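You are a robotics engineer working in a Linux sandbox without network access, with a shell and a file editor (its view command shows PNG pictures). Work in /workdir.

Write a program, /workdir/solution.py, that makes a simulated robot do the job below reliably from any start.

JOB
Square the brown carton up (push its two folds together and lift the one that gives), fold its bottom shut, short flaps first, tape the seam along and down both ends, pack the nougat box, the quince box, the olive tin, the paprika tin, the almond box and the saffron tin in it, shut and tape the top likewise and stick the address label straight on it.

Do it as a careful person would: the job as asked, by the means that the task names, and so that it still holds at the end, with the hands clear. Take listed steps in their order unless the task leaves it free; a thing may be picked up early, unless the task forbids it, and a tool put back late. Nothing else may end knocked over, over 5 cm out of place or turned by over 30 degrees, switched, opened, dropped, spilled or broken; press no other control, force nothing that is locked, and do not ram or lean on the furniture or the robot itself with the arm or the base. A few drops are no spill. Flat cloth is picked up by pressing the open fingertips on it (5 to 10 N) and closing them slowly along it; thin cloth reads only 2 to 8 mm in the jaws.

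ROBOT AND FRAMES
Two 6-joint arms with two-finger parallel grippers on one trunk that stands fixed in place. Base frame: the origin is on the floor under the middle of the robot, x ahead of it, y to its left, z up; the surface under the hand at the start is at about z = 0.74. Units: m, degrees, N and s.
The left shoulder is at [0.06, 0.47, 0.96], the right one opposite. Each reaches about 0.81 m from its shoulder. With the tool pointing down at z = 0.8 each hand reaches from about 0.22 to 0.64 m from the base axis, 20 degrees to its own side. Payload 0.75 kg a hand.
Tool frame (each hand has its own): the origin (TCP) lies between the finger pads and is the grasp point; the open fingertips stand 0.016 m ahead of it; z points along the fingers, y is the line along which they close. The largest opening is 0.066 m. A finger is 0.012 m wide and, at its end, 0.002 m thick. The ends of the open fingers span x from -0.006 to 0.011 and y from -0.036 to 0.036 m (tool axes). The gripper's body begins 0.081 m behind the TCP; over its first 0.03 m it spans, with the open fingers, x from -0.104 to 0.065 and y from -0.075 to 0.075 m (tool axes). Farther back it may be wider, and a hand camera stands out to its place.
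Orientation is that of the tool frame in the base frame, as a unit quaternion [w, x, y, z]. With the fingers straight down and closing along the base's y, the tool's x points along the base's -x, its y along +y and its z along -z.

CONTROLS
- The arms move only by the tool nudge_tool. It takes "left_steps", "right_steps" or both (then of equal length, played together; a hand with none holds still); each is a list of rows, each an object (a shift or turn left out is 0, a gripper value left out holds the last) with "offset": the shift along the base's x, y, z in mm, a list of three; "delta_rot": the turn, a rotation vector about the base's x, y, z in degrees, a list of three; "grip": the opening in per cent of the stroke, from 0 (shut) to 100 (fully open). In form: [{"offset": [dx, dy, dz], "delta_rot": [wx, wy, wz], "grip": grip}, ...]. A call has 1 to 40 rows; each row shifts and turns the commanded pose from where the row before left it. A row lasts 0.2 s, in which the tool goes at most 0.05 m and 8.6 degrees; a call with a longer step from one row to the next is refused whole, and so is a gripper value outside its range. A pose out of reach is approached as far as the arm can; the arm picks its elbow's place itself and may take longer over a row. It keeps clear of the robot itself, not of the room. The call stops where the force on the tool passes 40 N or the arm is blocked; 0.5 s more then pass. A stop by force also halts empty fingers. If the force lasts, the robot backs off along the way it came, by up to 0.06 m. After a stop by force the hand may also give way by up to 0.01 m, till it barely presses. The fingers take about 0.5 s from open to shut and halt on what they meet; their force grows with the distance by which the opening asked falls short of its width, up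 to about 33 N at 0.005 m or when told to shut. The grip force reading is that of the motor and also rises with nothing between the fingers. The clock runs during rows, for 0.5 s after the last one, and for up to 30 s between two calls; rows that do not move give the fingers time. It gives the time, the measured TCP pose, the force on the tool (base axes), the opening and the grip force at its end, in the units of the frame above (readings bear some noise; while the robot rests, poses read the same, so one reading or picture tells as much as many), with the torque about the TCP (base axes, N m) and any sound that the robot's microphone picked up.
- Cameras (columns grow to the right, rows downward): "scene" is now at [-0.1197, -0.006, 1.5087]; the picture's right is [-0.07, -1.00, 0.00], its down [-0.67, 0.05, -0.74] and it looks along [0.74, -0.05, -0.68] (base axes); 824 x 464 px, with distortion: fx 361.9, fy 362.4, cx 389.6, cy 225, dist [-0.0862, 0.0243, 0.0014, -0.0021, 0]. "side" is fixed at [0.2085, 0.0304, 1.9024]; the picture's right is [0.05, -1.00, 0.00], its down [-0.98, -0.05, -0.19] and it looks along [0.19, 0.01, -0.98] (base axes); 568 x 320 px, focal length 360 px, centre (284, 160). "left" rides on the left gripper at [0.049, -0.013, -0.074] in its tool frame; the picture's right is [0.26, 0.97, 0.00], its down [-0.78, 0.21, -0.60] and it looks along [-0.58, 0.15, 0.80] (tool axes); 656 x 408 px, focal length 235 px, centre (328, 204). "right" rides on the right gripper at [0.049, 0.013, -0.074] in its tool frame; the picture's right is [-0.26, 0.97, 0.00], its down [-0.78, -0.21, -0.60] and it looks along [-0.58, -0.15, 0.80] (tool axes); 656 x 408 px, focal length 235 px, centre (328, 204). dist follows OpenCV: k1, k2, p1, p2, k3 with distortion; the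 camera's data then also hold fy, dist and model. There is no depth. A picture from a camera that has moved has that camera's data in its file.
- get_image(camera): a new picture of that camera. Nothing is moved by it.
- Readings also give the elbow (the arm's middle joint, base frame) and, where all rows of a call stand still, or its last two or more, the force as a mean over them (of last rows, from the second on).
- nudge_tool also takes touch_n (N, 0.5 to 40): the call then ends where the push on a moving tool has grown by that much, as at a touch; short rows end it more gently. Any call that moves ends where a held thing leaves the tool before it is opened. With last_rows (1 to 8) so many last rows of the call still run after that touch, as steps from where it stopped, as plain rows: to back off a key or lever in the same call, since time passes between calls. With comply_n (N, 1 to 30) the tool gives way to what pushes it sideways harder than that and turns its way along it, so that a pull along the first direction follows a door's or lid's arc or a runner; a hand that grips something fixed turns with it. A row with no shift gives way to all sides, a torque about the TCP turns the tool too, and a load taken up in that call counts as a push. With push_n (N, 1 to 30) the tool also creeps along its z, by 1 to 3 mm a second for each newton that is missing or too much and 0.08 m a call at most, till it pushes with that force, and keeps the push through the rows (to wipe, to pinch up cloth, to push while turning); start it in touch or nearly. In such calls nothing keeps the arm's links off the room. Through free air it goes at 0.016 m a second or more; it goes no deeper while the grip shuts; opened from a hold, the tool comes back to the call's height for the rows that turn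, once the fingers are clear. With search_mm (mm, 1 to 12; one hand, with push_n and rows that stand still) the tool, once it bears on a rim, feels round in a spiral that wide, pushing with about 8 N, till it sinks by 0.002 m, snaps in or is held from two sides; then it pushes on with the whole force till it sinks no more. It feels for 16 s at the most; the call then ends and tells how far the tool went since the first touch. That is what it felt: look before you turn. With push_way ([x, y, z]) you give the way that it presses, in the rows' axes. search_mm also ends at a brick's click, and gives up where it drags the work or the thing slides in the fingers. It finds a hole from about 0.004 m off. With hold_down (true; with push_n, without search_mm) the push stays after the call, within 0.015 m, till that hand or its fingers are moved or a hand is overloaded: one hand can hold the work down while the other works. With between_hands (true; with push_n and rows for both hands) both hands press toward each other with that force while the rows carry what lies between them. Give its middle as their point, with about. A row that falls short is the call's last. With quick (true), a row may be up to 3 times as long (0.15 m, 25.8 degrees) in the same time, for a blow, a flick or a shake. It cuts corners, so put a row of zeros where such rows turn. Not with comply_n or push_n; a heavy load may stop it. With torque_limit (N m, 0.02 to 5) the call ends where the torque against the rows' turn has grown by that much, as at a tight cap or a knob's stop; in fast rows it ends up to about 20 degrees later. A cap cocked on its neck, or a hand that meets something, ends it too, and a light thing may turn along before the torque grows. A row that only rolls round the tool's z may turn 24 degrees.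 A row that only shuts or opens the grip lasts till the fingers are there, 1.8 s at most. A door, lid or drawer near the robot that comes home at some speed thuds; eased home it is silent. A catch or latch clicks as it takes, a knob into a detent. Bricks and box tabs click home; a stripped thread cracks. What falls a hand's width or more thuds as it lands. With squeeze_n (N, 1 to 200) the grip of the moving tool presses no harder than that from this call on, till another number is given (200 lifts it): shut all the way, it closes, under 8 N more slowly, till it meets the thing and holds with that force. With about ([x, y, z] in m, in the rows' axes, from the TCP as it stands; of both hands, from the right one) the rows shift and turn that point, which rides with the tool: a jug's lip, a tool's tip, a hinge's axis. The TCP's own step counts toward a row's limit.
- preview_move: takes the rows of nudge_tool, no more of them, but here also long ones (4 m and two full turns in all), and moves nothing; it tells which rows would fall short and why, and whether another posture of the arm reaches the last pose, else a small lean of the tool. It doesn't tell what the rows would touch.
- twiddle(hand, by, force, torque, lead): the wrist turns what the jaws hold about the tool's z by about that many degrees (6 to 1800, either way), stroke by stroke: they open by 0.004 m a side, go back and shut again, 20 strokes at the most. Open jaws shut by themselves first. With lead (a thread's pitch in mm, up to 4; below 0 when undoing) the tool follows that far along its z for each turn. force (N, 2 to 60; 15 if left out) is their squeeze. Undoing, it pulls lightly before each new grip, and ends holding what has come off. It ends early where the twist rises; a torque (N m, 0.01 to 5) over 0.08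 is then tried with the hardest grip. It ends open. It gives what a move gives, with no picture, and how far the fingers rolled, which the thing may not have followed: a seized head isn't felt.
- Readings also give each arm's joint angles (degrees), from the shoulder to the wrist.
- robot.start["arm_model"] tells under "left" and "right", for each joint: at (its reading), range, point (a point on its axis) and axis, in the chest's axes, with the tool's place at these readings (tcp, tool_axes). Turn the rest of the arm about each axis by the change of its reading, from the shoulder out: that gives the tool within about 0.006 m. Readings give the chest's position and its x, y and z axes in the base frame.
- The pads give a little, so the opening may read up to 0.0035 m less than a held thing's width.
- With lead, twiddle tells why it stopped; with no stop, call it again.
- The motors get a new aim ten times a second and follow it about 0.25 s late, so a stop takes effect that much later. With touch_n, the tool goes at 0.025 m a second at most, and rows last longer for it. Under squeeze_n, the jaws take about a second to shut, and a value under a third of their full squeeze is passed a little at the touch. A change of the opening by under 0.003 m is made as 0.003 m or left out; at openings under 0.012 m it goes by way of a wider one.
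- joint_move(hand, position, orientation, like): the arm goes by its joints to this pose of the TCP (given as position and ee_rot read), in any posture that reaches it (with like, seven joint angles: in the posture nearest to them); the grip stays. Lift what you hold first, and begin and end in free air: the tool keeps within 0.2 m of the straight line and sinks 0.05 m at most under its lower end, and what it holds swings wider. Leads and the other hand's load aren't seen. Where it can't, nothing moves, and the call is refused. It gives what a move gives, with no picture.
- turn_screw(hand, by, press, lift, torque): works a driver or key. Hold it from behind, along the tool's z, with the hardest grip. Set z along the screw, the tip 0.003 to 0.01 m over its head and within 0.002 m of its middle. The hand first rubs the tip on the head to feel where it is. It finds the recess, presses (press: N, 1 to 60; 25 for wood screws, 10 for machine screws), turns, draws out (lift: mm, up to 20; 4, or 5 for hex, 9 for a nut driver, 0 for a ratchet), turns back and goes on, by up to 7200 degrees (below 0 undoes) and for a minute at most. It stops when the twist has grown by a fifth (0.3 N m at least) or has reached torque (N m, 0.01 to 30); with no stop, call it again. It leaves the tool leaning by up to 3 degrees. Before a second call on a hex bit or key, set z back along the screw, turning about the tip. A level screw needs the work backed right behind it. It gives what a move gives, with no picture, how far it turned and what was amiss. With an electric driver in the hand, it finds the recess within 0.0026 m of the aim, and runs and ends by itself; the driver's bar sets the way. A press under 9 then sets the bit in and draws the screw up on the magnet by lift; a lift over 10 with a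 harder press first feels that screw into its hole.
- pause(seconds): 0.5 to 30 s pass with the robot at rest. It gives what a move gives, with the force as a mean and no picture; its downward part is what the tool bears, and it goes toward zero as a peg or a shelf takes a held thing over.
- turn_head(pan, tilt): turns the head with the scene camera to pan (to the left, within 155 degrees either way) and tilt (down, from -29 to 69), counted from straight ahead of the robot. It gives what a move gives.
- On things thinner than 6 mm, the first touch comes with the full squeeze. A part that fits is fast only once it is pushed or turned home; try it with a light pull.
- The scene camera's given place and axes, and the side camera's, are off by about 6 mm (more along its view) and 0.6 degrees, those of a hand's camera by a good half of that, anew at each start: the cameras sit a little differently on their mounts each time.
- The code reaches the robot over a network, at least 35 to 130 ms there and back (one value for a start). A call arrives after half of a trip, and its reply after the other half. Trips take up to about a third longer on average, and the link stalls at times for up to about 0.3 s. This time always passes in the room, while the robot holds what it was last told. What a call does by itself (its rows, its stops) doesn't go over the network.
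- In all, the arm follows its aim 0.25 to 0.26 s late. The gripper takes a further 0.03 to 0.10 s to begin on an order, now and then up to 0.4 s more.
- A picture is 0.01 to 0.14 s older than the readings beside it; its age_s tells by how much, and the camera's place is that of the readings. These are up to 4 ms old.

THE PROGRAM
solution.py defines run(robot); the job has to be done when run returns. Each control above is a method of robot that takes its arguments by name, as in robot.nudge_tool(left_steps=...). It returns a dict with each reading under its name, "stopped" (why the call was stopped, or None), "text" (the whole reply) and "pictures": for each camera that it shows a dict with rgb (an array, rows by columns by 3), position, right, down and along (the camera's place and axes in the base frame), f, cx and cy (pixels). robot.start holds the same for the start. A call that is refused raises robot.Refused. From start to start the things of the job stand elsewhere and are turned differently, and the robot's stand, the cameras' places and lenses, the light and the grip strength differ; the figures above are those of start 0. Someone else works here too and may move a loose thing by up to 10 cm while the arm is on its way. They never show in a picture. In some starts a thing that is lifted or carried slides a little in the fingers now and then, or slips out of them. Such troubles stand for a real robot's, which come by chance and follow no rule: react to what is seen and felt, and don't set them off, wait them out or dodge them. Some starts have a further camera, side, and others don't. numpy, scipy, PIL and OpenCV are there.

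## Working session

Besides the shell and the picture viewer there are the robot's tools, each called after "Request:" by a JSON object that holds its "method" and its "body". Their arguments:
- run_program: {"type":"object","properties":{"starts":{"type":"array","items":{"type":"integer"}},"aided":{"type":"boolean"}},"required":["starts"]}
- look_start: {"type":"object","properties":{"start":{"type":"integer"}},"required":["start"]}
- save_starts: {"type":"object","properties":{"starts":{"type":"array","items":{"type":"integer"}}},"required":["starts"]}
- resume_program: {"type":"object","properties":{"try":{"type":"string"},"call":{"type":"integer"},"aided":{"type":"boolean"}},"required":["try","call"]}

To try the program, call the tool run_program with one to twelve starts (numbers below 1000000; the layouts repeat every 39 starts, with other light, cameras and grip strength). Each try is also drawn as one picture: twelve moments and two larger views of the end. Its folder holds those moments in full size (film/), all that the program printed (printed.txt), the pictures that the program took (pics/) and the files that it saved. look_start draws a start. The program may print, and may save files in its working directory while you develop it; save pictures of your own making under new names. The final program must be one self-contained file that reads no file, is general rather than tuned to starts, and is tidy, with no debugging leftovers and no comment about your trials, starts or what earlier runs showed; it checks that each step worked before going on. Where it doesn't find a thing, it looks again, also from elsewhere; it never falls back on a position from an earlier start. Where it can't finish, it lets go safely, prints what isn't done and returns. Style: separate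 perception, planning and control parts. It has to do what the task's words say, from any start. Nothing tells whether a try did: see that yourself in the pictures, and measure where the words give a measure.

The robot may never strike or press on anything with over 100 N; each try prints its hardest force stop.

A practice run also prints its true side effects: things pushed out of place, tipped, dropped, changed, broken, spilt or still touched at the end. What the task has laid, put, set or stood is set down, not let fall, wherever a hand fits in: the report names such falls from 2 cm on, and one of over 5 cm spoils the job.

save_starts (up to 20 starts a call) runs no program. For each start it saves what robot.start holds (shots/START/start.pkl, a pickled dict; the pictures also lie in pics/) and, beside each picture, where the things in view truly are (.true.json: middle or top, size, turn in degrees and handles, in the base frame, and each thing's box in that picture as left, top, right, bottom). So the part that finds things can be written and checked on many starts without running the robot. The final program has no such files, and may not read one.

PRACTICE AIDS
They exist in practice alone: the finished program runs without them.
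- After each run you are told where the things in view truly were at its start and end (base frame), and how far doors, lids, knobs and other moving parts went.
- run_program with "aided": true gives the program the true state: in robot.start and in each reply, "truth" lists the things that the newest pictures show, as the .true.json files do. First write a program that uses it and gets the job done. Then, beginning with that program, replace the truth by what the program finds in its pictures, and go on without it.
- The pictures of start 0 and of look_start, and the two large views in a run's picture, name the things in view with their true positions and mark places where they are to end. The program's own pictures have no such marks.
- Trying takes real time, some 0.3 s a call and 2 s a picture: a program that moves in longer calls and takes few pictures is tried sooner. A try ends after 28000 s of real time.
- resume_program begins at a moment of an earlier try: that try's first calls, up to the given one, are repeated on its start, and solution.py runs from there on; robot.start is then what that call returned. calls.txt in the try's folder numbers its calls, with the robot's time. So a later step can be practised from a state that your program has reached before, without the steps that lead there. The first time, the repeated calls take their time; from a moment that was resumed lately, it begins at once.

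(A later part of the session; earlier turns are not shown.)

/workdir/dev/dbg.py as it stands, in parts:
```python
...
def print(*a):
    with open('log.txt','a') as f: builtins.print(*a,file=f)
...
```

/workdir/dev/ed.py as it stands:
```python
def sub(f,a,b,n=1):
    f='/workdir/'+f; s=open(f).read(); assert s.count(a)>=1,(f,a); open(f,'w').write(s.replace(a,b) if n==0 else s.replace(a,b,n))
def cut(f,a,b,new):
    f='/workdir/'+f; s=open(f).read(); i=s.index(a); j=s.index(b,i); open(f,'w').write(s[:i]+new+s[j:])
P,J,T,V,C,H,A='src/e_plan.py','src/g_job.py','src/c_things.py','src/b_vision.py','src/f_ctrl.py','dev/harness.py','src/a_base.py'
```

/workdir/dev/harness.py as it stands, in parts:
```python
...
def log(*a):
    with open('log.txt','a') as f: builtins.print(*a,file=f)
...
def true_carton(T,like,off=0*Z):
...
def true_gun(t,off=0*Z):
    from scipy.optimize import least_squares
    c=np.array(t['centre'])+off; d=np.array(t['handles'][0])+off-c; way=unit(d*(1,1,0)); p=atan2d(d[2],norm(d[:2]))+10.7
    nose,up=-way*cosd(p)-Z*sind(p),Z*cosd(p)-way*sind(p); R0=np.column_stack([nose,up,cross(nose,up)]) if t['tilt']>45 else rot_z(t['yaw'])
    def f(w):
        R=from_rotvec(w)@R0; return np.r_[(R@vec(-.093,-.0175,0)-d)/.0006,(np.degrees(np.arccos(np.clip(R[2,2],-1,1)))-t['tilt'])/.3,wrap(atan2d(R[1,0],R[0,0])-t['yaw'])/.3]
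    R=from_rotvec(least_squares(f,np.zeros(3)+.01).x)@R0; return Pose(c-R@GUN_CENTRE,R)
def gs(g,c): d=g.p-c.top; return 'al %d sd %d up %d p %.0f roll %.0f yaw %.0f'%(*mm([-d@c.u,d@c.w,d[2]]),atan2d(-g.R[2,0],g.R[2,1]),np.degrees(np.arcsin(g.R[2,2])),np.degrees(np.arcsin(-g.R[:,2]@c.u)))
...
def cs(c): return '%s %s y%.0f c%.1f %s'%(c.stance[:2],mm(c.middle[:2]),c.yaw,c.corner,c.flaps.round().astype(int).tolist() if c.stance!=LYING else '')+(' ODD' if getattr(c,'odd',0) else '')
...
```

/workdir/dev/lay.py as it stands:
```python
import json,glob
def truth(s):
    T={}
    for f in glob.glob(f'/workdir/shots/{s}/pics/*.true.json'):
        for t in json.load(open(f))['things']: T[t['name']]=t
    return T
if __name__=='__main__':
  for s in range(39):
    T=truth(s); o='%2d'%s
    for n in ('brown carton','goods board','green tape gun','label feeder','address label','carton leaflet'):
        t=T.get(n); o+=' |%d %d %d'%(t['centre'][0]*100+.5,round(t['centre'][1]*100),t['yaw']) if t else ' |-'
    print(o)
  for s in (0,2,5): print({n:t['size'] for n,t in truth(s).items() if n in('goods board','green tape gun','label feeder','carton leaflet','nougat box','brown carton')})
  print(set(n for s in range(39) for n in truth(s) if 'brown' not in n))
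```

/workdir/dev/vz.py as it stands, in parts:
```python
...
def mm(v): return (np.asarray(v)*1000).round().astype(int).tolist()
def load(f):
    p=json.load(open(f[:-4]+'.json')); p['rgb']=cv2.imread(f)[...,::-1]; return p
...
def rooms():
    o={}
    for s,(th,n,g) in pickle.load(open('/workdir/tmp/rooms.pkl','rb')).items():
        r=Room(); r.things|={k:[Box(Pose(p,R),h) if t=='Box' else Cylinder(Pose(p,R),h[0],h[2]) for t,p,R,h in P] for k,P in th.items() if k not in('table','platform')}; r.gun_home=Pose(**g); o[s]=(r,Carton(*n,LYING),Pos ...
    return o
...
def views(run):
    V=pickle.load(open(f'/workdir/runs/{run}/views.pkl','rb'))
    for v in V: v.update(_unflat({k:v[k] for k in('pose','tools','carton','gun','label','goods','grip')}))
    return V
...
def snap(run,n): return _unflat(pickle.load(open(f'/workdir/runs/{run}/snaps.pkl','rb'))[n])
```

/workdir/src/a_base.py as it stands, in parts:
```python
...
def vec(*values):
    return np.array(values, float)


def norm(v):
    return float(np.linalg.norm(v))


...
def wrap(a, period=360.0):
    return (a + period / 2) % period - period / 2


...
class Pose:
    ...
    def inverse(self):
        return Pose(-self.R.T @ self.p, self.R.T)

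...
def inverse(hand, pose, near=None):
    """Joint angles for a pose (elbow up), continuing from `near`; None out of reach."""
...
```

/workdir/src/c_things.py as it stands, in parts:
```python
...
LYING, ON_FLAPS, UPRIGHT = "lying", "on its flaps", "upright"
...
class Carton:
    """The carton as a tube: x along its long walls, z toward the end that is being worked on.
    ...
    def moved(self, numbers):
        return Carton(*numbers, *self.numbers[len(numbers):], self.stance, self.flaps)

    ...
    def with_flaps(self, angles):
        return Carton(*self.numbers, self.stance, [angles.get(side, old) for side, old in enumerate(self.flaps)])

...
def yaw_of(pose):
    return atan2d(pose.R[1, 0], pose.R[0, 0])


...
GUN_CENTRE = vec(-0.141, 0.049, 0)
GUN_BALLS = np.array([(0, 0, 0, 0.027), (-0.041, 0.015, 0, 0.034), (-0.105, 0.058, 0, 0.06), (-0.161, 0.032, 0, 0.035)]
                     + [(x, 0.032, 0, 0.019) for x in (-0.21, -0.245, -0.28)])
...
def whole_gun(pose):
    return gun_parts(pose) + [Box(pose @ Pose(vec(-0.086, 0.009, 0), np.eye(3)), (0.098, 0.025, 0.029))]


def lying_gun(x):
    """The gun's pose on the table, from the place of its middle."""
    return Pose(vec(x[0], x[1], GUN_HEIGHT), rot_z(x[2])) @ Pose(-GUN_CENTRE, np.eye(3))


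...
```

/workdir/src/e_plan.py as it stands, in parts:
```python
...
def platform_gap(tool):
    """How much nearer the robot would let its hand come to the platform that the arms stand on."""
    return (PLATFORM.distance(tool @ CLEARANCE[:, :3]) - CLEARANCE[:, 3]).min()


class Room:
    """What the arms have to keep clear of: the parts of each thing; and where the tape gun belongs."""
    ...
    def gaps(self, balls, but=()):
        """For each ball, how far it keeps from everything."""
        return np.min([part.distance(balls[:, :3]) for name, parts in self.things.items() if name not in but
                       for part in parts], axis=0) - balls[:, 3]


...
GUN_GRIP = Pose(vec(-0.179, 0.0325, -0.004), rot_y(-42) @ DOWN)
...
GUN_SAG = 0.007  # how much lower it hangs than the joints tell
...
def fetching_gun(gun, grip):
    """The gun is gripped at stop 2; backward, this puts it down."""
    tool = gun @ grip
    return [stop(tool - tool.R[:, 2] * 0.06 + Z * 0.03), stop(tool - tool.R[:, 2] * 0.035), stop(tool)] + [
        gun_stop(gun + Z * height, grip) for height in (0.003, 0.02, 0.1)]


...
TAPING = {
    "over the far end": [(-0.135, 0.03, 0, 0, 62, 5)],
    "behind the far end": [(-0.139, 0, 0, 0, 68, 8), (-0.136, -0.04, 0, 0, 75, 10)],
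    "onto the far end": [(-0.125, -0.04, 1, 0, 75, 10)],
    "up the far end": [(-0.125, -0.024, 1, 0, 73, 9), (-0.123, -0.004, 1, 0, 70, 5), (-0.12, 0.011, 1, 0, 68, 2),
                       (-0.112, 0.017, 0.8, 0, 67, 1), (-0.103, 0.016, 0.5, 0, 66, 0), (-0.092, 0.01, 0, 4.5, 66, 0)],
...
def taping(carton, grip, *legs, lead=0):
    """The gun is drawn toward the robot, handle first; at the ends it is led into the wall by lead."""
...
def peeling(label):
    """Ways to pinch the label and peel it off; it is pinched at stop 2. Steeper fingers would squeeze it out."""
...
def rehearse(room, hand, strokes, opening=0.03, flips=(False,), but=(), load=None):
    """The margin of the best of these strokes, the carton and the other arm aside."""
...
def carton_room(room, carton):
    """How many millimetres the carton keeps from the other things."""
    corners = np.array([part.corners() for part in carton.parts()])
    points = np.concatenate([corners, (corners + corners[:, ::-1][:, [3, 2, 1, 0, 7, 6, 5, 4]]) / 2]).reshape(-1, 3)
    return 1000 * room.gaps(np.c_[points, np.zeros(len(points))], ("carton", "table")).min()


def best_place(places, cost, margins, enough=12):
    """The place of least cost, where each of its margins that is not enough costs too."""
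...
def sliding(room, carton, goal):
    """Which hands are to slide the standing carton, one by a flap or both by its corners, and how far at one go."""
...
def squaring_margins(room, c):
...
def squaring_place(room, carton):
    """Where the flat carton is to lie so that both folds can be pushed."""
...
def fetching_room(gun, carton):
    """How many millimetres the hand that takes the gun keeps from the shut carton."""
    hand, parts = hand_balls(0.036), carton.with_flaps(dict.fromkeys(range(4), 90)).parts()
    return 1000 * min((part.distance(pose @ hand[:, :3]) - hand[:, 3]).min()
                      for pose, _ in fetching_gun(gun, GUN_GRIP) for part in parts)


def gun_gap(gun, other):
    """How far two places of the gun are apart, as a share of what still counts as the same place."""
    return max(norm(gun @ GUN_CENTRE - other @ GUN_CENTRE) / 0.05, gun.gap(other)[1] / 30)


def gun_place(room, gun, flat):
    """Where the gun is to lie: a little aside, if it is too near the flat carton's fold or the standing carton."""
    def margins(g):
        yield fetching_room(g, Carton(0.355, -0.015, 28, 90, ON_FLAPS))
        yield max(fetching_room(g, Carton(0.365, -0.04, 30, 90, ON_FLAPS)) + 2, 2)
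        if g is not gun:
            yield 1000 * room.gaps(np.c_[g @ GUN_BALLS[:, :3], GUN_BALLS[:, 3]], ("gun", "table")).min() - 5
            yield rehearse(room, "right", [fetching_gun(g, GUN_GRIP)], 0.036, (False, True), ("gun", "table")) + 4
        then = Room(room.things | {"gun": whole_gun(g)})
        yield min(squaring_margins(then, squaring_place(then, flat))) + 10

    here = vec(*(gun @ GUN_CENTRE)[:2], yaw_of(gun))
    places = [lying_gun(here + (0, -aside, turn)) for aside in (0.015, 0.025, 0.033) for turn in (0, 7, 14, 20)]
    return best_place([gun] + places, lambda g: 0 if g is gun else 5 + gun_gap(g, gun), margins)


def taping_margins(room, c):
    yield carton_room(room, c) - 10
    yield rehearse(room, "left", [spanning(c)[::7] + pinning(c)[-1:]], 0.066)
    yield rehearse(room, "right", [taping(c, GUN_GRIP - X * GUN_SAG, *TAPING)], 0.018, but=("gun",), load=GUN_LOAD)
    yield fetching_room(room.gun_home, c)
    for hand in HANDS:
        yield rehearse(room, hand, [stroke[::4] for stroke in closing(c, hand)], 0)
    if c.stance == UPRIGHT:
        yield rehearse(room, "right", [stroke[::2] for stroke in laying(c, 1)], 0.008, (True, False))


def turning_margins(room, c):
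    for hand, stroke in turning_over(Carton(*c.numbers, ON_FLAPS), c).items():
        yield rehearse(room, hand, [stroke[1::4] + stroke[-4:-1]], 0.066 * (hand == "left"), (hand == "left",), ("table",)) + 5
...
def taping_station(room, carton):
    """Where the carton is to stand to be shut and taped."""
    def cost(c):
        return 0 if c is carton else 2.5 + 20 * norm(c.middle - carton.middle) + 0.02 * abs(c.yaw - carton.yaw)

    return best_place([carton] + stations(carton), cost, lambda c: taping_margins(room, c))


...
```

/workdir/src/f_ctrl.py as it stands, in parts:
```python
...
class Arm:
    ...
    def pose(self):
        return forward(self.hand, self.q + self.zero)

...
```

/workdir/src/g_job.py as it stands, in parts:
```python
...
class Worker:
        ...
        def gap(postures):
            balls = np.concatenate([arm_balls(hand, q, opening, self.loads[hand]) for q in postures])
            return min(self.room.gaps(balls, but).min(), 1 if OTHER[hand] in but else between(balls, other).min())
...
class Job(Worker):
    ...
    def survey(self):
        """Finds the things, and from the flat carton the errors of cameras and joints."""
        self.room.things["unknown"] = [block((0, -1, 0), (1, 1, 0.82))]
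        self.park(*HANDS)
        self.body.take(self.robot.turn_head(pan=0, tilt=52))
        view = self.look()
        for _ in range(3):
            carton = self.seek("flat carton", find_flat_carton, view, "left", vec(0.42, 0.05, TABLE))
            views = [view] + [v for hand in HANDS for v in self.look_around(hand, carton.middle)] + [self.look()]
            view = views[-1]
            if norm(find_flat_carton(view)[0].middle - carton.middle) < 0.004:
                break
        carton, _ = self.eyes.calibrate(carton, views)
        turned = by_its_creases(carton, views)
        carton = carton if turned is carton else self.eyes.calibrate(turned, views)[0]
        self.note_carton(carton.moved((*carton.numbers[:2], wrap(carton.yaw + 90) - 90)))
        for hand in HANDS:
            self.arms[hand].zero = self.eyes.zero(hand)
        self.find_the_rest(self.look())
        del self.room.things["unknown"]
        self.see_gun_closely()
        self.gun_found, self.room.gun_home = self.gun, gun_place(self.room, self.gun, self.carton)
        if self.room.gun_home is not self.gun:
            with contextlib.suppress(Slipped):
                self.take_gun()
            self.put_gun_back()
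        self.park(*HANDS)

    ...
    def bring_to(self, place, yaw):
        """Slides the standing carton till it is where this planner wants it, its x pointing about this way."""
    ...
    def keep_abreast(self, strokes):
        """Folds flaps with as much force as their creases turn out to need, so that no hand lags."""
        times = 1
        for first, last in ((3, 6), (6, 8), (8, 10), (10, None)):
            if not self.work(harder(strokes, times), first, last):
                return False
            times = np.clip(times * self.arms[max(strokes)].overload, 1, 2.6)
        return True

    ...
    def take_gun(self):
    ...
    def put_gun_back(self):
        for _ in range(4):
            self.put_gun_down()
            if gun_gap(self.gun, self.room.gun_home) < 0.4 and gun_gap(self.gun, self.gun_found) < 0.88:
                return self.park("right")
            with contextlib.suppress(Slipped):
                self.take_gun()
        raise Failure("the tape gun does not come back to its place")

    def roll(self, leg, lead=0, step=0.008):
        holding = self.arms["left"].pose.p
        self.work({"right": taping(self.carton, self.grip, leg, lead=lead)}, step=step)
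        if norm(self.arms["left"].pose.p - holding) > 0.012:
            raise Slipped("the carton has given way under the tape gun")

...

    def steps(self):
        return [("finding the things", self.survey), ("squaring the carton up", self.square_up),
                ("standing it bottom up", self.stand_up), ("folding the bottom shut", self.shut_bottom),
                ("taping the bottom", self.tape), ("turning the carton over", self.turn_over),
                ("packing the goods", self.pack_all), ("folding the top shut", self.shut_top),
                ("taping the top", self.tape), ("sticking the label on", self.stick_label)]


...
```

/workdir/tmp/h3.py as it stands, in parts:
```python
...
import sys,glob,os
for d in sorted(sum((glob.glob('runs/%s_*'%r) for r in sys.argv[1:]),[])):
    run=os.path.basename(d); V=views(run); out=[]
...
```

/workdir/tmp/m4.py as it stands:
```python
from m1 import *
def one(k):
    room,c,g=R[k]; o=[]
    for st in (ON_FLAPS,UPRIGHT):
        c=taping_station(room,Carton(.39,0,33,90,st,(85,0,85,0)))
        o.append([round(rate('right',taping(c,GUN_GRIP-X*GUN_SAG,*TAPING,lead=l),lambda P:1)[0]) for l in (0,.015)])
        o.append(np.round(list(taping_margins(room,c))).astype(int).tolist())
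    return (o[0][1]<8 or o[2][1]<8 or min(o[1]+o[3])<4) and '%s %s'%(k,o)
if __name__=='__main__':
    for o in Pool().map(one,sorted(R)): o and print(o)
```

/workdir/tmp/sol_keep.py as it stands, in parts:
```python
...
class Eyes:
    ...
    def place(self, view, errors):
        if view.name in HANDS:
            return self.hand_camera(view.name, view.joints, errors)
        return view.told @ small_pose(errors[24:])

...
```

```bash
cd /workdir && export PYTHONPATH=dev:tmp:$PYTHONPATH OMP_NUM_THREADS=1 && cat > tmp/e.py <<'EOF'
from ed import *
sub(J,'self.arms[max(strokes)].overload','self.body.right.overload')
EOF
python3 tmp/e.py; cat tmp/m1.py; cat tmp/m3.py; cat > tmp/p1.py <<'EOF'
from vz import *
for run,n in (('109_start152',260),('109_start171',None)):
    S=pickle.load(open(f'runs/{run}/snaps.pkl','rb')); print(run,sorted(S)); s=snap(run,max(S)); room=s['room']; c=s['carton']
    print('found',mm((s['gun_found']@GUN_CENTRE)[:2]),round(yaw_of(s['gun_found'])),'home',mm((room.gun_home@GUN_CENTRE)[:2]),round(yaw_of(room.gun_home)),cs(c))
    print(np.round(list(taping_margins(room,c))))
    for k,p in room.things.items(): print('  ',k,mm(p[0].pose.p),end='')
    print()
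EOF
python3 tmp/p1.py; grep -v "^flat\|POP" runs/109_start171/log.txt | cut -c1-160 | tail -22
```

```text
from vz import *
from multiprocessing import Pool
R=rooms()
def marg(room,carton,c):
    o=[carton_room(room,c)]
    pop, squeeze = popping(c), squeezing(c, [(a, 0, 0) for a in (45, 90, 135)])
    for hand in HANDS:
        o.append(rehearse(room, hand, [pop[hand][1:4] + squeeze[hand]], 0.066, but=("table",)))
    o.append(4 + rehearse(room, "right", [stroke[:3] for stroke in standing_up(c.opened(), c.opened())]))
    return np.round(o).astype(int).tolist()
def one(k):
    room,c,g=R[k]; c=c.moved((*c.numbers[:2], wrap(c.yaw + 90) - 90)); goal=squaring_place(room,c)
    return '%s %s %s -> %s %s'%(k,cs(c)[3:-6],round(carton_room(room,c)),cs(goal)[3:-6],marg(room,c,goal))
if __name__=='__main__':
    for o in Pool().map(one,sorted(R)): print(o)
from m1 import *
import time
def one(k):
    room,c,g=R[k]; c=c.moved((*c.numbers[:2], wrap(c.yaw + 90) - 90)); t=time.process_time(); h=gun_place(room,g,c); t=time.process_time()-t
    room.things['gun']=whole_gun(h); goal=squaring_place(room,c); m=np.round(list(squaring_margins(room,goal))).astype(int).tolist()
    return (h is not g or min(m)<6 or t>4) and '%s gun %s %d t%.1f %s -> %s %s'%(k,mm(h@GUN_CENTRE-g@GUN_CENTRE),h.gap(g)[1],t,cs(c)[3:-6],cs(goal)[3:-6],m)
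if __name__=='__main__':
    for o in Pool().map(one,sorted(R)): o and print(o)
109_start152 [0, 77, 109, 118, 260]
found [426, -137] -13 home [426, -170] 7 on [367, 1] y22 c87.4 [90, 90, 90, 90]
[ 48.  11. -99.  12.   9.  39.]
   table [500, 0, 370]   platform [-66, 0, 412]   leaflet [684, 207, 873]   carton [432, 28, 903]   board [404, 513, 745]   nougat box [395, 612, 762]   quince box [350, 529, 767]   olive tin [452, 539, 765]   paprika tin [346, 450, 770]   almond box [462, 460, 768]   saffron tin [408, 389, 762]   feeder [424, -332, 816]   gun [464, -153, 769]
109_start171 [0, 66, 97, 106, 177]
found [421, -155] 2 home [421, -188] 22 on [362, -25] y30 c90.2 [90, 90, 90, 90]
[22. 22.  0. 24. 19. 38.]
   table [500, 0, 370]   platform [-66, 0, 412]   leaflet [714, 152, 873]   carton [424, 10, 903]   board [523, 510, 745]   nougat box [624, 499, 762]   quince box [547, 559, 767]   olive tin [545, 458, 765]   paprika tin [470, 578, 770]   almond box [465, 465, 768]   saffron tin [403, 527, 762]   feeder [445, -324, 816]   gun [447, -161, 769]
== squaring the carton up call 66 t139
  lying 97 ly [403, 124] y-79 c90.9  d [0, 0] 0.2 -0.9
== standing it bottom up call 97 t208
== folding the bottom shut call 106 t230
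== taping the bottom call 177 t398
Traceback (most recent call last):
  File "solution.py", line 2152, in work
    return self.follow(strokes, first, last, step=step, free=False, **options)
           
  File "solution.py", line 2139, in follow
    return self.carrying(self.body.move({h: [pose for pose, _ in s] for h, s in stops.items()},
                         
  File "solution.py", line 1959, in move
    return self.play({h: self.arms[h].joints_along(poses[h]) for h in paths}, loads, **options)
                         
  File "solution.py", line 1891, in joints_along
    raise Failure(f"the {self.hand} arm does not reach {pose.p.round(3)}")
<run_path>.Failure: the right arm does not reach [0.5 0.  1. ]

cpu 31
```

```bash
cd /workdir && export PYTHONPATH=dev:tmp:$PYTHONPATH OMP_NUM_THREADS=1 && cat > tmp/p2.py <<'EOF'
from vz import *
from multiprocessing import Pool
def one(a):
    run,st=a
    S=pickle.load(open(f'runs/{run}/snaps.pkl','rb')); s=snap(run,max(S)); room=s['room']; out=[]
    for yaw in (0,6,11,16,22,28):
        best=(-999,)
        for x in np.arange(.325,.43,.015):
            for y in np.arange(-.06,.08,.015):
                c=Carton(x,y,yaw,90,st,(85,0,85,0)); m=[]
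                for v in taping_margins(room,c):
                    m.append(round(v))
                    if v<=best[0]: break
                if min(m)>best[0]: best=(min(m),mm((x,y)),m)
        out.append('%s %s y%d %s'%(run[-3:],st[:2],yaw,best))
    return '\n'.join(out)
if __name__=='__main__':
    for o in Pool().map(one,[(r,st) for r in ('109_start152','109_start171') for st in (ON_FLAPS,UPRIGHT)]): print(o)
EOF
time python3 tmp/p2.py
```

```text
152 on y0 (-75, [325, 75], [38, 1, -75, 119, 30, 25])
152 on y6 (-81, [325, 75], [31, -5, -81, 117, 23, 32])
152 on y11 (-87, [325, 75], [27, -3, -87, 111, 18, 37])
152 on y16 (-7, [415, -30], [-3, 6, -7, -6, 20, 39])
152 on y22 (-7, [370, 0], [44, 11, -7, 13, 11, 39])
152 on y28 (-8, [340, -15], [33, 21, -8, -5, 19, 42])
152 up y0 (0, [415, -15], [17, 0, 0, 29, 29, 30, 23])
152 up y6 (-1, [370, 60], [54, -1, 2, 97, 22, 30, 18])
152 up y11 (-2, [370, 60], [47, -2, -2, 90, 17, 32, 21])
152 up y16 (-5, [370, -30], [21, 1, -4, -5, 8, 39, 25])
152 up y22 (-5, [415, -30], [-5, 4, 5, -3, 7, 30, 27])
152 up y28 (4, [370, 0], [42, 13, 5, 4, 10, 30, 18])
171 on y0 (-75, [325, 75], [38, 1, -75, 166, 30, 25])
171 on y6 (-81, [325, 75], [31, -5, -81, 163, 23, 32])
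171 on y11 (-87, [325, 75], [27, -3, -87, 158, 18, 37])
171 on y16 (-7, [415, -30], [-2, 6, -7, 40, 20, 39])
171 on y22 (-6, [385, -60], [-6, 15, -6, -2, 16, 41])
171 on y28 (2, [370, -45], [2, 21, 3, 6, 21, 37])
171 up y0 (0, [415, -15], [14, 0, 0, 76, 29, 30, 23])
171 up y6 (-1, [370, 60], [76, -1, 2, 143, 22, 30, 18])
171 up y11 (-2, [370, 60], [72, -2, -2, 135, 17, 32, 21])
171 up y16 (-3, [385, -30], [9, 0, -3, 35, 9, 37, 21])
171 up y22 (-1, [400, -30], [1, 6, -1, 31, 5, 32, 29])
171 up y28 (10, [370, -30], [14, 14, 10, 21, 13, 34, 18])
real	0m9.389s
user	0m16.264s
sys	0m0.068s
```

```bash
cd /workdir && export PYTHONPATH=dev:tmp:$PYTHONPATH OMP_NUM_THREADS=1 && cat > tmp/p3.py <<'EOF'
from vz import *
for st,nums in ((ON_FLAPS,(.355,-.06,33)),(ON_FLAPS,(.37,0,22)),(ON_FLAPS,(.37,0,8)),(UPRIGHT,(.37,0,22))):
    c=Carton(*nums,90,st,(90,)*4); print(cs(c)); q=None
    for i,(pose,_) in enumerate(taping(c,GUN_GRIP-X*GUN_SAG,*TAPING,lead=.012)):
        q=inverse('right',pose,q)
        if i in (0,1,2,3,5,7,9,11,12,16,21,22,25): print('  ',i,mm(pose.p),None if q is None else q.round().astype(int).tolist(),round(platform_gap(pose)*1000))
R=rooms()
print([(k,*mm((g@GUN_CENTRE)[:2]),round(yaw_of(g)),*mm(room.things['feeder'][0].pose.p[:2])) for k,(room,c,g) in sorted(R.items()) if (g@GUN_CENTRE)[1]>-.225])
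EOF
python3 tmp/p3.py
```

```text
on [355, -60] y33 c90.0 [90, 90, 90, 90]
   0 [415, -10, 1118] [39, 24, 61, 47, 67, 80] 339
   1 [434, 3, 1094] [39, 31, 53, 45, 69, 88] 334
   2 [452, 11, 1057] [38, 39, 45, 45, 73, 94] 323
   3 [439, 1, 1058] [38, 35, 52, 45, 72, 93] 314
   5 [422, -9, 1092] [38, 31, 53, 46, 75, 88] 327
   7 [406, -22, 1111] [38, 26, 58, 48, 75, 82] 330
   9 [391, -32, 1102] [38, 21, 68, 49, 71, 76] 314
   11 [259, -118, 1091] [41, -13, 115, 57, 55, 57] 239
   12 [184, -166, 1072] [46, -33, 138, 66, 43, 43] 202
   16 [133, -199, 1023] [54, -45, 158, 83, 30, 22] 148
   21 [149, -189, 980] [51, -32, 161, 108, 34, -9] 105
   22 [133, -199, 999] [53, -41, 160, 90, 31, 15] 127
   25 [166, -199, 1129] [36, -36, 128, 59, 69, 50] 260
on [370, 0] y22 c90.0 [90, 90, 90, 90]
   0 [438, 37, 1118] [44, 31, 50, 37, 59, 97] 347
   1 [460, 46, 1094] [43, 39, 39, 36, 64, 104] 345
   2 [479, 51, 1057] [42, 49, 27, 37, 70, 111] 337
   3 [464, 44, 1058] [42, 43, 38, 38, 67, 109] 329
   5 [446, 38, 1092] [42, 38, 40, 39, 68, 103] 340
   7 [427, 28, 1111] [42, 32, 47, 41, 67, 97] 341
   9 [411, 21, 1102] [43, 27, 59, 42, 62, 91] 324
   11 [265, -38, 1091] [54, -5, 107, 47, 36, 78] 239
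   12 [182, -72, 1072] [69, -19, 128, 47, 13, 75] 202
   16 [126, -94, 1023] [84, -22, 144, 40, -12, 82] 148
   21 [143, -87, 980] [80, -13, 147, 10, -22, 110] 105
   22 [126, -94, 999] [83, -18, 146, 25, -14, 99] 127
   25 [158, -100, 1129] [63, -26, 121, 44, 36, 77] 260
on [370, 0] y8 c90.0 [90, 90, 90, 90]
   0 [445, 20, 1118] [46, 23, 62, 27, 47, 110] 341
   1 [468, 23, 1094] [44, 29, 56, 28, 50, 115] 340
   2 [488, 24, 1057] [42, 35, 52, 32, 53, 117] 333
   3 [472, 20, 1058] [42, 32, 57, 33, 52, 117] 324
   5 [453, 18, 1092] [43, 28, 58, 32, 54, 112] 336
   7 [432, 13, 1111] [44, 24, 62, 33, 54, 107] 338
   9 [415, 10, 1102] [45, 20, 70, 35, 49, 103] 319
   11 [258, -12, 1091] [64, -4, 105, 15, 23, 120] 236
   12 [170, -24, 1072] [83, -10, 120, -61, 18, 193] 202
   16 [110, -32, 1023] [98, -6, 129, -99, 34, 234] 148
   21 [129, -30, 980] [94, 0, 133, -117, 33, 252] 105
   22 [110, -32, 999] [97, -4, 131, -104, 32, 242] 127
   25 [140, -46, 1129] [81, -19, 115, -9, 23, 140] 260
up [370, 0] y22 c90.0 [90, 90, 90, 90]
   0 [438, 37, 1049] [44, 30, 64, 44, 49, 86] 293
   1 [460, 46, 1025] [43, 37, 55, 42, 53, 93] 294
   2 [479, 51, 988] [42, 46, 46, 42, 57, 100] 291
   3 [464, 44, 989] [42, 42, 53, 43, 56, 99] 282
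   5 [446, 38, 1023] [42, 37, 56, 44, 58, 93] 291
   7 [427, 28, 1042] [42, 31, 62, 46, 57, 86] 291
   9 [411, 21, 1033] [43, 27, 71, 48, 53, 80] 272
   11 [265, -38, 1022] [54, -1, 116, 65, 28, 57] 175
   12 [182, -72, 1003] [69, -12, 137, 125, 11, -4] 133
   16 [126, -94, 954] [84, -9, 151, 196, 30, -73] 79
   21 [143, -87, 911] [80, 3, 151, 186, 41, -65] 36
   22 [126, -94, 930] [83, -4, 151, 191, 33, -66] 58
   25 [158, -100, 1060] [63, -23, 133, 62, 27, 55] 191
[(15, 432, -161, 3, 452, -326), (16, 417, -218, 1, 395, -370), (35, 422, -151, -13, 431, -337)]
```

View /workdir/runs/109_start152/pics/000_scene.png

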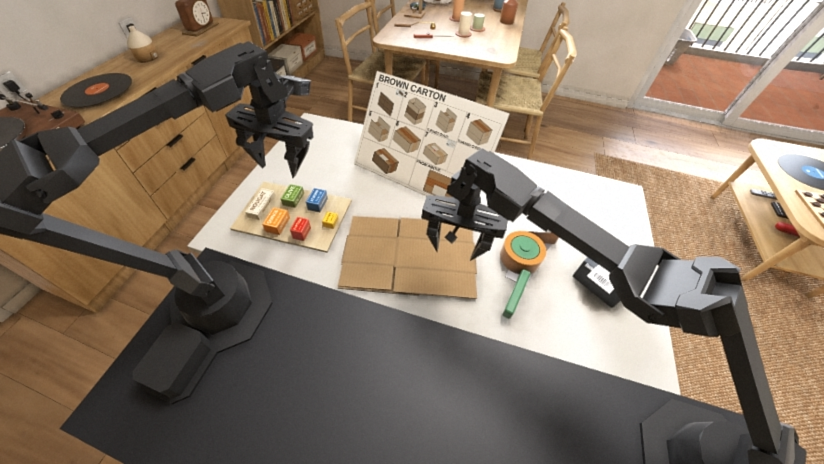

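```bash
cd /workdir && export PYTHONPATH=dev:tmp:$PYTHONPATH OMP_NUM_THREADS=1 && cat dev/vz.py | tail -22 | cut -c1-260; python3 tmp/m4.py; python3 - <<'EOF'
from vz import *
R=rooms()
print(sorted((round(fetching_room(g,Carton(.358,-.05,32,90,ON_FLAPS))),k) for k,(room,c,g) in R.items())[:12])
print([(k,mm(room.things['leaflet'][0].pose.p[:2])) for k,(room,c,g) in R.items() if k in (15,16,35)])
EOF
grep -n "GUN_CENTRE =\|GUN_BALLS =\|def whole_gun\|def lying_gun" -A4 src/c_things.py | head -40
```

```text
    return E,V,T,mk
RUNS=['071_start%d'%s for s in (17,3,35,2,14)]
def free_sizes():
    i0=Outline.__init__
    def init(s,parts,*a,**k): i0(s,parts,*a,**k); s.h0=np.array([p.half for p in parts])+1e-9
    def misses(s,parts,pose=None):
        A,P,H=[np.array(x) for x in zip(*[(p.pose.R,p.pose.p,p.half+1e-9) for p in parts])]
        return ((s.view.project(P[s.index]+np.einsum("nij,nj->ni",A[s.index],s.local*(H/s.h0)[s.index]),pose)-s.uv)*s.normal).sum(1)-s.offset
    Outline.__init__,Outline.misses=init,misses
def rooms():
    o={}
    for s,(th,n,g) in pickle.load(open('/workdir/tmp/rooms.pkl','rb')).items():
        r=Room(); r.things|={k:[Box(Pose(p,R),h) if t=='Box' else Cylinder(Pose(p,R),h[0],h[2]) for t,p,R,h in P] for k,P in th.items() if k not in('table','platform')}; r.gun_home=Pose(**g); o[s]=(r,Carton(*n,LYING),Pose(**g))
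    return o
exec(open('/workdir/dev/harness.py').read().split('class Spy')[0].replace("def log(","def _log("))
def views(run):
    V=pickle.load(open(f'/workdir/runs/{run}/views.pkl','rb'))
    for v in V: v.update(_unflat({k:v[k] for k in('pose','tools','carton','gun','label','goods','grip')}))
    return V
def mkview(v):
    w=View(v['name'],dict(v['pic'],rgb=cv2.imdecode(v['pic']['rgb'],1))); w.pose=v['pose']; w.hide(v['balls']); return w
def snap(run,n): return _unflat(pickle.load(open(f'/workdir/runs/{run}/snaps.pkl','rb'))[n])
15 [[-7, -7], [42, 11, -7, -6, 11, 39], [0, 0], [48, 13, 0, 11, 10, 31, 20]]
16 [[2, 2], [57, 20, 2, 9, 19, 38], [12, 12], [52, 13, 12, 12, 11, 31, 24]]
35 [[-7, -7], [14, 11, -7, -25, 11, 39], [0, 0], [19, 13, 0, -21, 10, 31, 20]]
[(-34, 35), (-26, 15), (-14, 16), (17, 0), (17, 23), (25, 29), (30, 17), (31, 11), (34, 34), (34, 37), (39, 19), (40, 9)]
[(15, [738, 156]), (16, [687, 74]), (35, [656, 136])]
256:GUN_CENTRE = vec(-0.141, 0.049, 0)
257:GUN_BALLS = np.array([(0, 0, 0, 0.027), (-0.041, 0.015, 0, 0.034), (-0.105, 0.058, 0, 0.06), (-0.161, 0.032, 0, 0.035)]
258-                     + [(x, 0.032, 0, 0.019) for x in (-0.21, -0.245, -0.28)])
259-
260-
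261-def gun_parts(pose):
--
270:def whole_gun(pose):
271-    return gun_parts(pose) + [Box(pose @ Pose(vec(-0.086, 0.009, 0), np.eye(3)), (0.098, 0.025, 0.029))]
272-
273-
274:def lying_gun(x):
275-    """The gun's pose on the table, from the place of its middle."""
276-    return Pose(vec(x[0], x[1], GUN_HEIGHT), rot_z(x[2])) @ Pose(-GUN_CENTRE, np.eye(3))
277-
278-
```

```bash
cd /workdir && export PYTHONPATH=dev:tmp:$PYTHONPATH OMP_NUM_THREADS=1 && grep -n "overload\|def harder\|keep_abreast\|joints -= 25" src/*.py && cat > tmp/e.py <<'EOF'
from ed import *
cut(P,'''def gun_place(room, gun, flat):''','''def taping_margins(room, c):''','''def gun_place(room, gun, flat):
    """Where the gun is to lie between uses: elsewhere, if it is too near the flat carton's fold or the taping station."""
    label = room.things["feeder"][0]

    def margins(g):
        then = Room(room.things | {"gun": whole_gun(g)})
        yield fetching_room(g, Carton(0.358, -0.05, 32, 90, ON_FLAPS))
        if g is not gun:
            yield 1000 * room.gaps(np.c_[g @ GUN_BALLS[:, :3], GUN_BALLS[:, 3]], ("gun", "table")).min() - 5
            yield rehearse(room, "right", [fetching_gun(g, GUN_GRIP)], 0.036, (False, True), ("gun", "table")) + 4
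            yield rehearse(then, "right", peeling(label), 0.03, (False, True), ("feeder", "table"))
        yield min(squaring_margins(then, squaring_place(then, flat))) + 10

    here = vec(*(gun @ GUN_CENTRE)[:2], yaw_of(gun))
    shifts = itertools.product(np.arange(0, 0.2, 0.02), np.arange(0, -0.16, -0.015), range(0, 61, 10))
    return best_place([gun] + [lying_gun(here + shift) for shift in shifts], lambda g: 0 if g is gun else 5 + gun_gap(g, gun), margins)


def clear_of_gun(room, carton):
    """Where the finished carton leaves room for the gun to be laid in its place."""
    def margins(c):
        yield fetching_room(room.gun_home, c)
        yield carton_room(room, c) - 10

    places = [carton.moved(carton.numbers[:3] + (0, aside, 0)) for aside in np.arange(0, 0.15, 0.015)]
    return best_place(places, lambda c: 20 * norm(c.middle - carton.middle), margins)


''')
EOF
python3 tmp/e.py; cat > tmp/p4.py <<'EOF'
from m1 import *
import time
def one(k):
    room,c,g=R[k]; c=c.moved((*c.numbers[:2], wrap(c.yaw + 90) - 90)); t=time.process_time(); h=gun_place(room,g,c); t=time.process_time()-t
    if h is g and t<4: return
    room.things['gun']=whole_gun(h); room.gun_home=h; goal=squaring_place(room,c); o=[np.round(list(squaring_margins(room,goal))).astype(int).tolist()]
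    o.append((round(1000*room.gaps(np.c_[h@GUN_BALLS[:,:3],GUN_BALLS[:,3]],('gun','table')).min()),round(rehearse(room,'right',[fetching_gun(h,GUN_GRIP)],.036,(False,True),('gun','table')))))
    for st in (ON_FLAPS,UPRIGHT):
        cc=taping_station(room,Carton(.39,0,33,90,st,(85,0,85,0))); o.append((cs(cc)[:18],np.round(list(taping_margins(room,cc))).astype(int).tolist()))
    room.gun_home=g; cc=cc.with_flaps(dict.fromkeys(range(4),90)); e=clear_of_gun(room,cc)
    return '%s gun %s %d gap %.2f t%.1f -> %s %s end %s %s'%(k,mm(h@GUN_CENTRE-g@GUN_CENTRE),h.gap(g)[1],gun_gap(h,g),t,cs(goal)[3:-6],o,cs(e)[:18],sliding(room,cc,e)[0] if cc.gap(e)>.012 else '')
if __name__=='__main__':
    for o in Pool().map(one,sorted(R)): o and print(o)
EOF
time python3 tmp/p4.py
```

```text
src/e_plan.py:111:    joints -= 25 * (min(map(joint_margin, postures)) < -1.5)
src/e_plan.py:303:def harder(strokes, times):
src/f_ctrl.py:62:    def overload(self):
src/g_job.py:486:            return self.keep_abreast(strokes)
src/g_job.py:489:        return self.work({first: strokes[first] + held}, 3) and self.keep_abreast({second: strokes[second]})
src/g_job.py:491:    def keep_abreast(self, strokes):
src/g_job.py:497:            times = np.clip(times * self.body.right.overload, 1, 2.6)
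2 gun [0, -30, 0] 0 gap 0.60 t79.0 -> [480, -50] y-90 [[5, 3, 2, 45], (21, 17), ('on [355, -60] y33 ', [47, 29, 15, 69, 16, 33]), ('up [385, -30] y28 ', [16, 13, 12, 109, 11, 31, 24])] end up [385, -30] y28  
8 gun [0, 0, 0] 0 gap 0.00 t4.3 -> [360, 0] y-90 [[45, 17, 18, 5], (53, -4), ('on [355, -60] y33 ', [47, 29, 15, 160, 16, 33]), ('up [385, -30] y28 ', [43, 13, 12, 193, 11, 31, 24])] end up [385, -30] y28  
15 gun [160, 0, 0] 0 gap 3.20 t11.5 -> [380, 50] y-80 [[59, 11, 10, 24], (55, 14), ('on [355, -45] y33 ', [47, 27, 9, 19, 26, 34]), ('up [385, -30] y28 ', [74, 13, 12, 29, 11, 31, 24])] end up [385, 30] y28 c ('left', 'right')
16 gun [0, -15, 0] 9 gap 0.33 t3.7 -> [400, 60] y-80 [[54, 13, 9, 28], (27, 12), ('on [355, -45] y33 ', [47, 27, 9, 24, 26, 34]), ('up [385, -30] y28 ', [63, 13, 12, 46, 11, 31, 24])] end up [385, -30] y28  
35 gun [20, -60, 0] 29 gap 1.26 t15.8 -> [380, 70] y-100 [[17, 28, 14, 12], (19, 6), ('on [355, -45] y33 ', [47, 27, 9, 20, 26, 34]), ('up [385, -30] y28 ', [43, 13, 12, 33, 11, 31, 24])] end up [385, 75] y28 c ('left', 'right')
real	1m33.040s
user	2m32.239s
sys	0m0.243s
```

```bash
cd /workdir && export PYTHONPATH=dev:tmp:$PYTHONPATH OMP_NUM_THREADS=1 && cat > tmp/e.py <<'EOF'
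from ed import *
sub(P,'itertools.product(np.arange(0, 0.2, 0.02), np.arange(0, -0.16, -0.015), range(0, 61, 10))','itertools.product((0, 0.03, 0.08, 0.12, 0.16), np.arange(0, -0.1, -0.015), (0, 15, 30, 45))')
sub(J,'''        if self.room.gun_home is not self.gun:
            with contextlib.suppress(Slipped):
                self.take_gun()
            self.put_gun_back()
''','''        if self.room.gun_home is not self.gun:
            self.move_gun()
''')
sub(J,'''            if gun_gap(self.gun, self.room.gun_home) < 0.4 and gun_gap(self.gun, self.gun_found) < 0.88:''','''            if gun_gap(self.gun, self.room.gun_home) < 0.4:''')
sub(J,'''    def roll(self, leg, lead=0, step=0.008):''','''    def move_gun(self):
        with contextlib.suppress(Slipped):
            self.take_gun()
        self.put_gun_back()

    def roll(self, leg, lead=0, step=0.008):''')
sub(J,'''    def steps(self):''','''    def return_gun(self):
        """A gun that was laid aside goes back to where it was found."""
        if gun_gap(self.gun, self.gun_found) > 0.75:
            self.room.gun_home = self.gun_found
            self.bring_to(clear_of_gun, 33)
            self.move_gun()

    def steps(self):''')
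sub(J,'''("sticking the label on", self.stick_label)]''','''("sticking the label on", self.stick_label),
                ("putting the tape gun back", self.return_gun)]''')
EOF
python3 tmp/e.py; cat tmp/u3.py; python3 - <<'EOF'
from vz import *
V=views('109_start158')
for v in V:
    if 640<v['n']<715:
        c=true_carton(v['T'],v['carton'].with_flaps(dict.fromkeys(range(4),-99)),v['off']); t=v['T'].get('green tape gun')
        print(v['n'],v['name'],v['by'][:3],c and cs(c),t and t['tilt']>40 and gs(true_gun(t,v['off']),c or v['carton']),mm(v['tools']['left'].p))
EOF
```

```text
from vz import *
import sys
ims=[];N=[]
for v in views(sys.argv[1]):
    if not eval(sys.argv[2],{'n':v['n'],'by':v['by'],'name':v['name']}): continue
    w=mkview(v); w.clear[:]=1; c=v['carton']; p=w.project(c.top); r=110 if v['name']=='scene' else 200
    g=v['T'].get('green tape gun'); g=g and true_gun(g,v['off'])
    print(v['n'],v['name'],v['by'][0],g and g.p[2]>.79 and gs(g,c)+' | est '+gs(v['tools']['right']@v['grip'].inverse(),c))
    ims.append(draw(w,[],np.r_[p-(r,r),p+(r,r*.9)] if v['name']=='scene' else (100,0,556,408),size=(330,315))); N.append(v['n'])
montage(ims,min(4,len(ims)),names=N)
650 scene ['see_carton', 'see_carton', 'span_long_flaps'] up [362, -38] y35 c90.4 [-99, 91, 95, 91] None [305, -74, 858]
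654 scene ['see_gun', 'line_up', 'take_gun'] up [362, -38] y35 c90.4 [-99, 91, 95, 91] False [305, -75, 858]
668 scene ['see_gun_in_hand', 'see_gun_in_hand', 'steer'] up [362, -38] y35 c90.4 [-99, 91, 95, 91] al -139 sd 4 up 36 p 60 roll -1 yaw 6 [305, -75, 858]
670 scene ['see_gun_in_hand', 'see_gun_in_hand', 'steer'] up [362, -38] y35 c90.4 [-99, 91, 95, 91] al -134 sd 2 up 28 p 62 roll 0 yaw 4 [305, -75, 858]
672 scene ['see_gun_in_hand', 'see_gun_in_hand', 'steer'] up [362, -38] y35 c90.4 [-99, 91, 95, 91] al -134 sd 1 up -41 p 75 roll 0 yaw 8 [305, -75, 858]
678 scene ['see_gun_in_hand', 'see_gun_in_hand', 'lay_tape'] up [362, -38] y35 c90.4 [-99, 91, 97, 91] al -49 sd 18 up 13 p 65 roll -5 yaw -2 [305, -75, 858]
681 scene ['see_carton', 'see_carton', 'pin'] up [362, -39] y35 c90.4 [90, 90, 90, 41] al -46 sd 26 up 14 p 66 roll -6 yaw -2 [296, -13, 873]
684 scene ['see_gun_in_hand', 'see_gun_in_hand', 'lay_tape'] up [362, -39] y35 c90.4 [90, 90, 90, 41] al 39 sd 1 up 12 p 57 roll 0 yaw 0 [294, -15, 859]
686 scene ['see_gun_in_hand', 'see_gun_in_hand', 'lay_tape'] up [362, -39] y35 c90.4 [90, 90, 90, 39] al 95 sd 1 up 11 p 46 roll 0 yaw 0 [296, -15, 858]
688 scene ['see_gun_in_hand', 'see_gun_in_hand', 'steer'] up [362, -39] y35 c90.4 [90, 90, 90, 39] al 131 sd 2 up -21 p 36 roll 1 yaw -1 [296, -15, 859]
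711 right ['look_closely', 'see_gun_closely', 'put_gun_down'] up [517, -326] y-21 c90.4 [-99, 76, 89, 14] False [333, 472, 1061]
713 scene ['see_gun_closely', 'put_gun_down', 'put_gun_back'] up [517, -326] y-21 c90.4 [-99, 76, 89, 14] False [333, 472, 1061]
```

```bash
cd /workdir && export PYTHONPATH=dev:tmp:$PYTHONPATH OMP_NUM_THREADS=1 && python3 tmp/u3.py 109_start158 "n in (650,668,672,678,681,684,686,688)" >/dev/null
```

```text
(no output)
```

View /workdir/tmp/a.png

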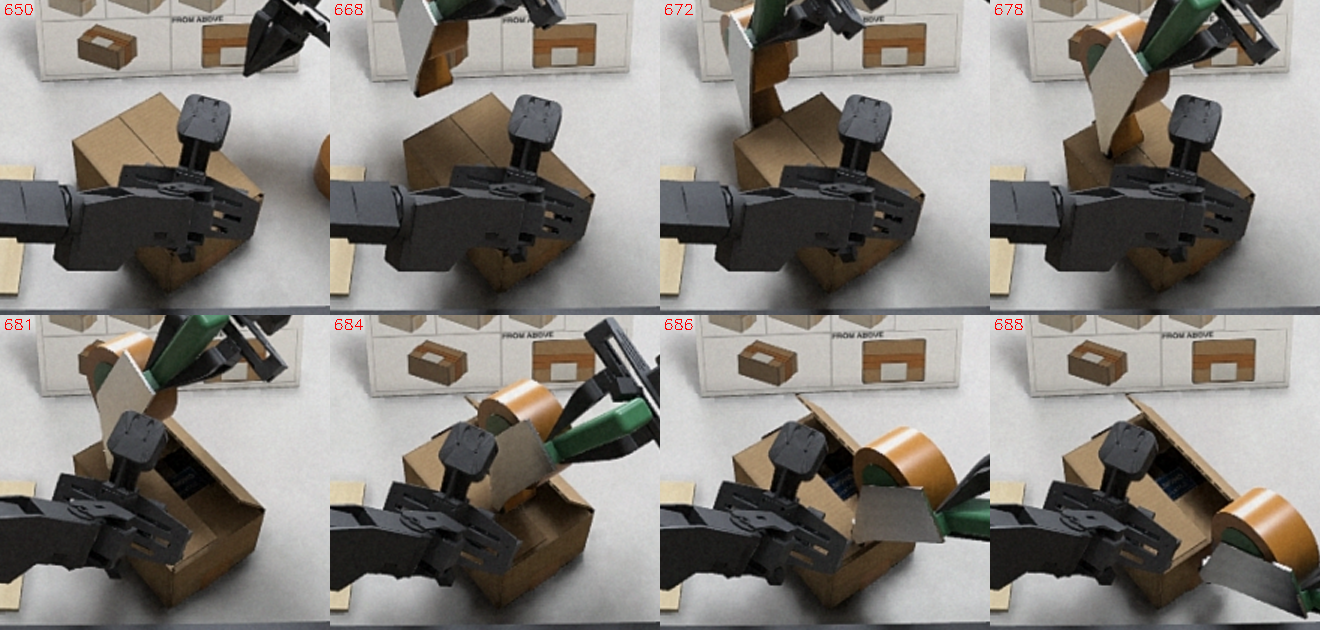

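```bash
cd /workdir && export PYTHONPATH=dev:tmp:$PYTHONPATH OMP_NUM_THREADS=1 && cat > tmp/q1.py <<'EOF'
from vz import *
import sys,glob,os,re
for d in sorted(sum((glob.glob('runs/%s_*'%r) for r in sys.argv[1:]),[])):
    run=os.path.basename(d)
    if not os.path.exists(d+'/views.pkl'): continue
    V=views(run); far=[l.strip()[4:] for l in open(d+'/log.txt') if l.strip().startswith('far ')]; taped=[l.split()[1] for l in open(d+'/log.txt') if l.strip().startswith('taped')]; k=0
    for i,v in enumerate(V):
        if v['by'][2]=='lay_tape' and v['by'][0]=='see_gun_in_hand' and V[i-1]['by'][2]=='steer':
            def g(v):
                t=v['T'].get('green tape gun'); c=true_carton(v['T'],v['carton'],v['off']) or v['carton']
                return t and gs(true_gun(t,v['off']),c).replace('al ','').replace('roll ','r').replace('yaw ','y').replace('up ','u').replace('sd ','s').replace('p ','p')
            e=v['tools']['right']@v['grip'].inverse()
            print(run[:3],run[9:],v['carton'].stance[:2],g(V[i-1]),'|',g(v),'| arm s%d'%(1000*(e.p-v['carton'].top)@v['carton'].w),far[k] if k<len(far) else '',taped[k][0] if k<len(taped) else ''); k+=1
EOF
python3 tmp/q1.py 105 106 107 109 | cut -c1-150
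```

```text
107 130 on -135 s-1 u-38 p75 r0 y10 | -44 s0 u12 p66 r0 y-1 | arm s0 9:4.7 w22.3 T
107 130 up -131 s-3 u-37 p76 r1 y8 | -39 s2 u12 p67 r-1 y1 | arm s0 9:4.3 w22.3 T
107 133 on -133 s1 u-39 p75 r-0 y7 | -46 s8 u13 p65 r-2 y-1 | arm s1 9:4.7 w22.1 T
107 133 up -132 s0 u-41 p76 r0 y10 | -43 s3 u12 p67 r-0 y-1 | arm s2 9:4.7 w22.2 T
107 137 on -133 s-3 u-41 p76 r1 y8 | -49 s1 u12 p65 r-0 y-0 | arm s1 9:3.4 13:4.1 w21.8 T
107 137 up -133 s0 u-43 p76 r1 y7 | -43 s3 u12 p67 r0 y-1 | arm s2 9:5.3 w21.8 T
107 237 on -136 s-5 u-42 p75 r1 y7 | -54 s2 u13 p64 r0 y-2 | arm s2 9:1.6 14:2.4 15:3.0 w21.8 F
107 237 on -136 s-6 u-45 p75 r1 y9 | -53 s4 u13 p64 r-1 y0 | arm s3 9:2.6 14:4.3 w22.0 T
107 237 up -134 s-2 u-43 p75 r0 y10 | -47 s-1 u12 p66 r0 y-1 | arm s-1 9:4.2 w21.8 T
109 158 on -134 s-3 u-40 p75 r1 y6 | -51 s11 u13 p64 r-3 y-3 | arm s0 9:3.4 12:4.3 w22.6 T
109 158 up -134 s1 u-41 p75 r0 y8 | -49 s18 u13 p65 r-5 y-2 | arm s1 9:3.4 13:3.7 15:3.7 w22.6 
109 166 on -137 s-6 u-42 p75 r1 y9 | -54 s5 u13 p64 r-1 y-2 | arm s2 9:3.1 13:3.7 15:4.2 w22.1 T
109 166 up -136 s0 u-40 p75 r-0 y10 | -45 s2 u12 p66 r-0 y-2 | arm s1 9:3.9 w22.4 T
109 167 on -132 s-1 u-41 p76 r1 y9 | -45 s7 u12 p66 r-1 y-0 | arm s1 9:4.3 w21.9 T
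109 167 up -134 s-2 u-43 p75 r1 y8 | -46 s3 u11 p65 r0 y-1 | arm s1 9:3.3 13:4.1 w21.9 T
109 168 on -136 s-5 u-41 p75 r1 y6 | -51 s6 u13 p64 r-1 y-1 | arm s3 9:3.1 13:4.5 w21.8 T
109 168 up -134 s-3 u-41 p75 r1 y7 | -51 s3 u12 p64 r0 y-3 | arm s2 9:2.4 14:2.9 15:3.6 w21.8 T
109 173 on -135 s-2 u-43 p76 r0 y9 | -46 s1 u12 p67 r0 y-1 | arm s4 9:4.3 w21.8 T
109 173 up -134 s-3 u-46 p75 r1 y8 | -47 s6 u12 p65 r-1 y-0 | arm s2 9:3.5 12:4.2 w21.8 T
109 174 on -139 s-4 u-43 p75 r0 y10 | -50 s3 u12 p66 r0 y-2 | arm s3 9:3.2 13:4.8 w22.2 T
109 174 up -140 s-5 u-42 p74 r1 y8 | -49 s1 u12 p66 r0 y-1 | arm s0 9:3.0 13:4.2 w21.9 T
109 175 on -134 s0 u-39 p75 r1 y7 | -46 s15 u13 p65 r-3 y-3 | arm s3 9:3.7 12:4.2 w22.3 T
109 175 up -134 s-1 u-40 p75 r1 y9 | -52 s4 u13 p65 r-0 y-3 | arm s2 9:3.0 13:3.5 15:3.9 w22.1 T
109 177 on -134 s-1 u-39 p76 r1 y8 | -48 s8 u13 p65 r-2 y-1 | arm s1 9:3.2 13:4.6 w22.4 T
109 177 up -135 s-3 u-42 p75 r1 y9 | -44 s0 u12 p67 r0 y1 | arm s1 9:4.5 w22.0 T
```

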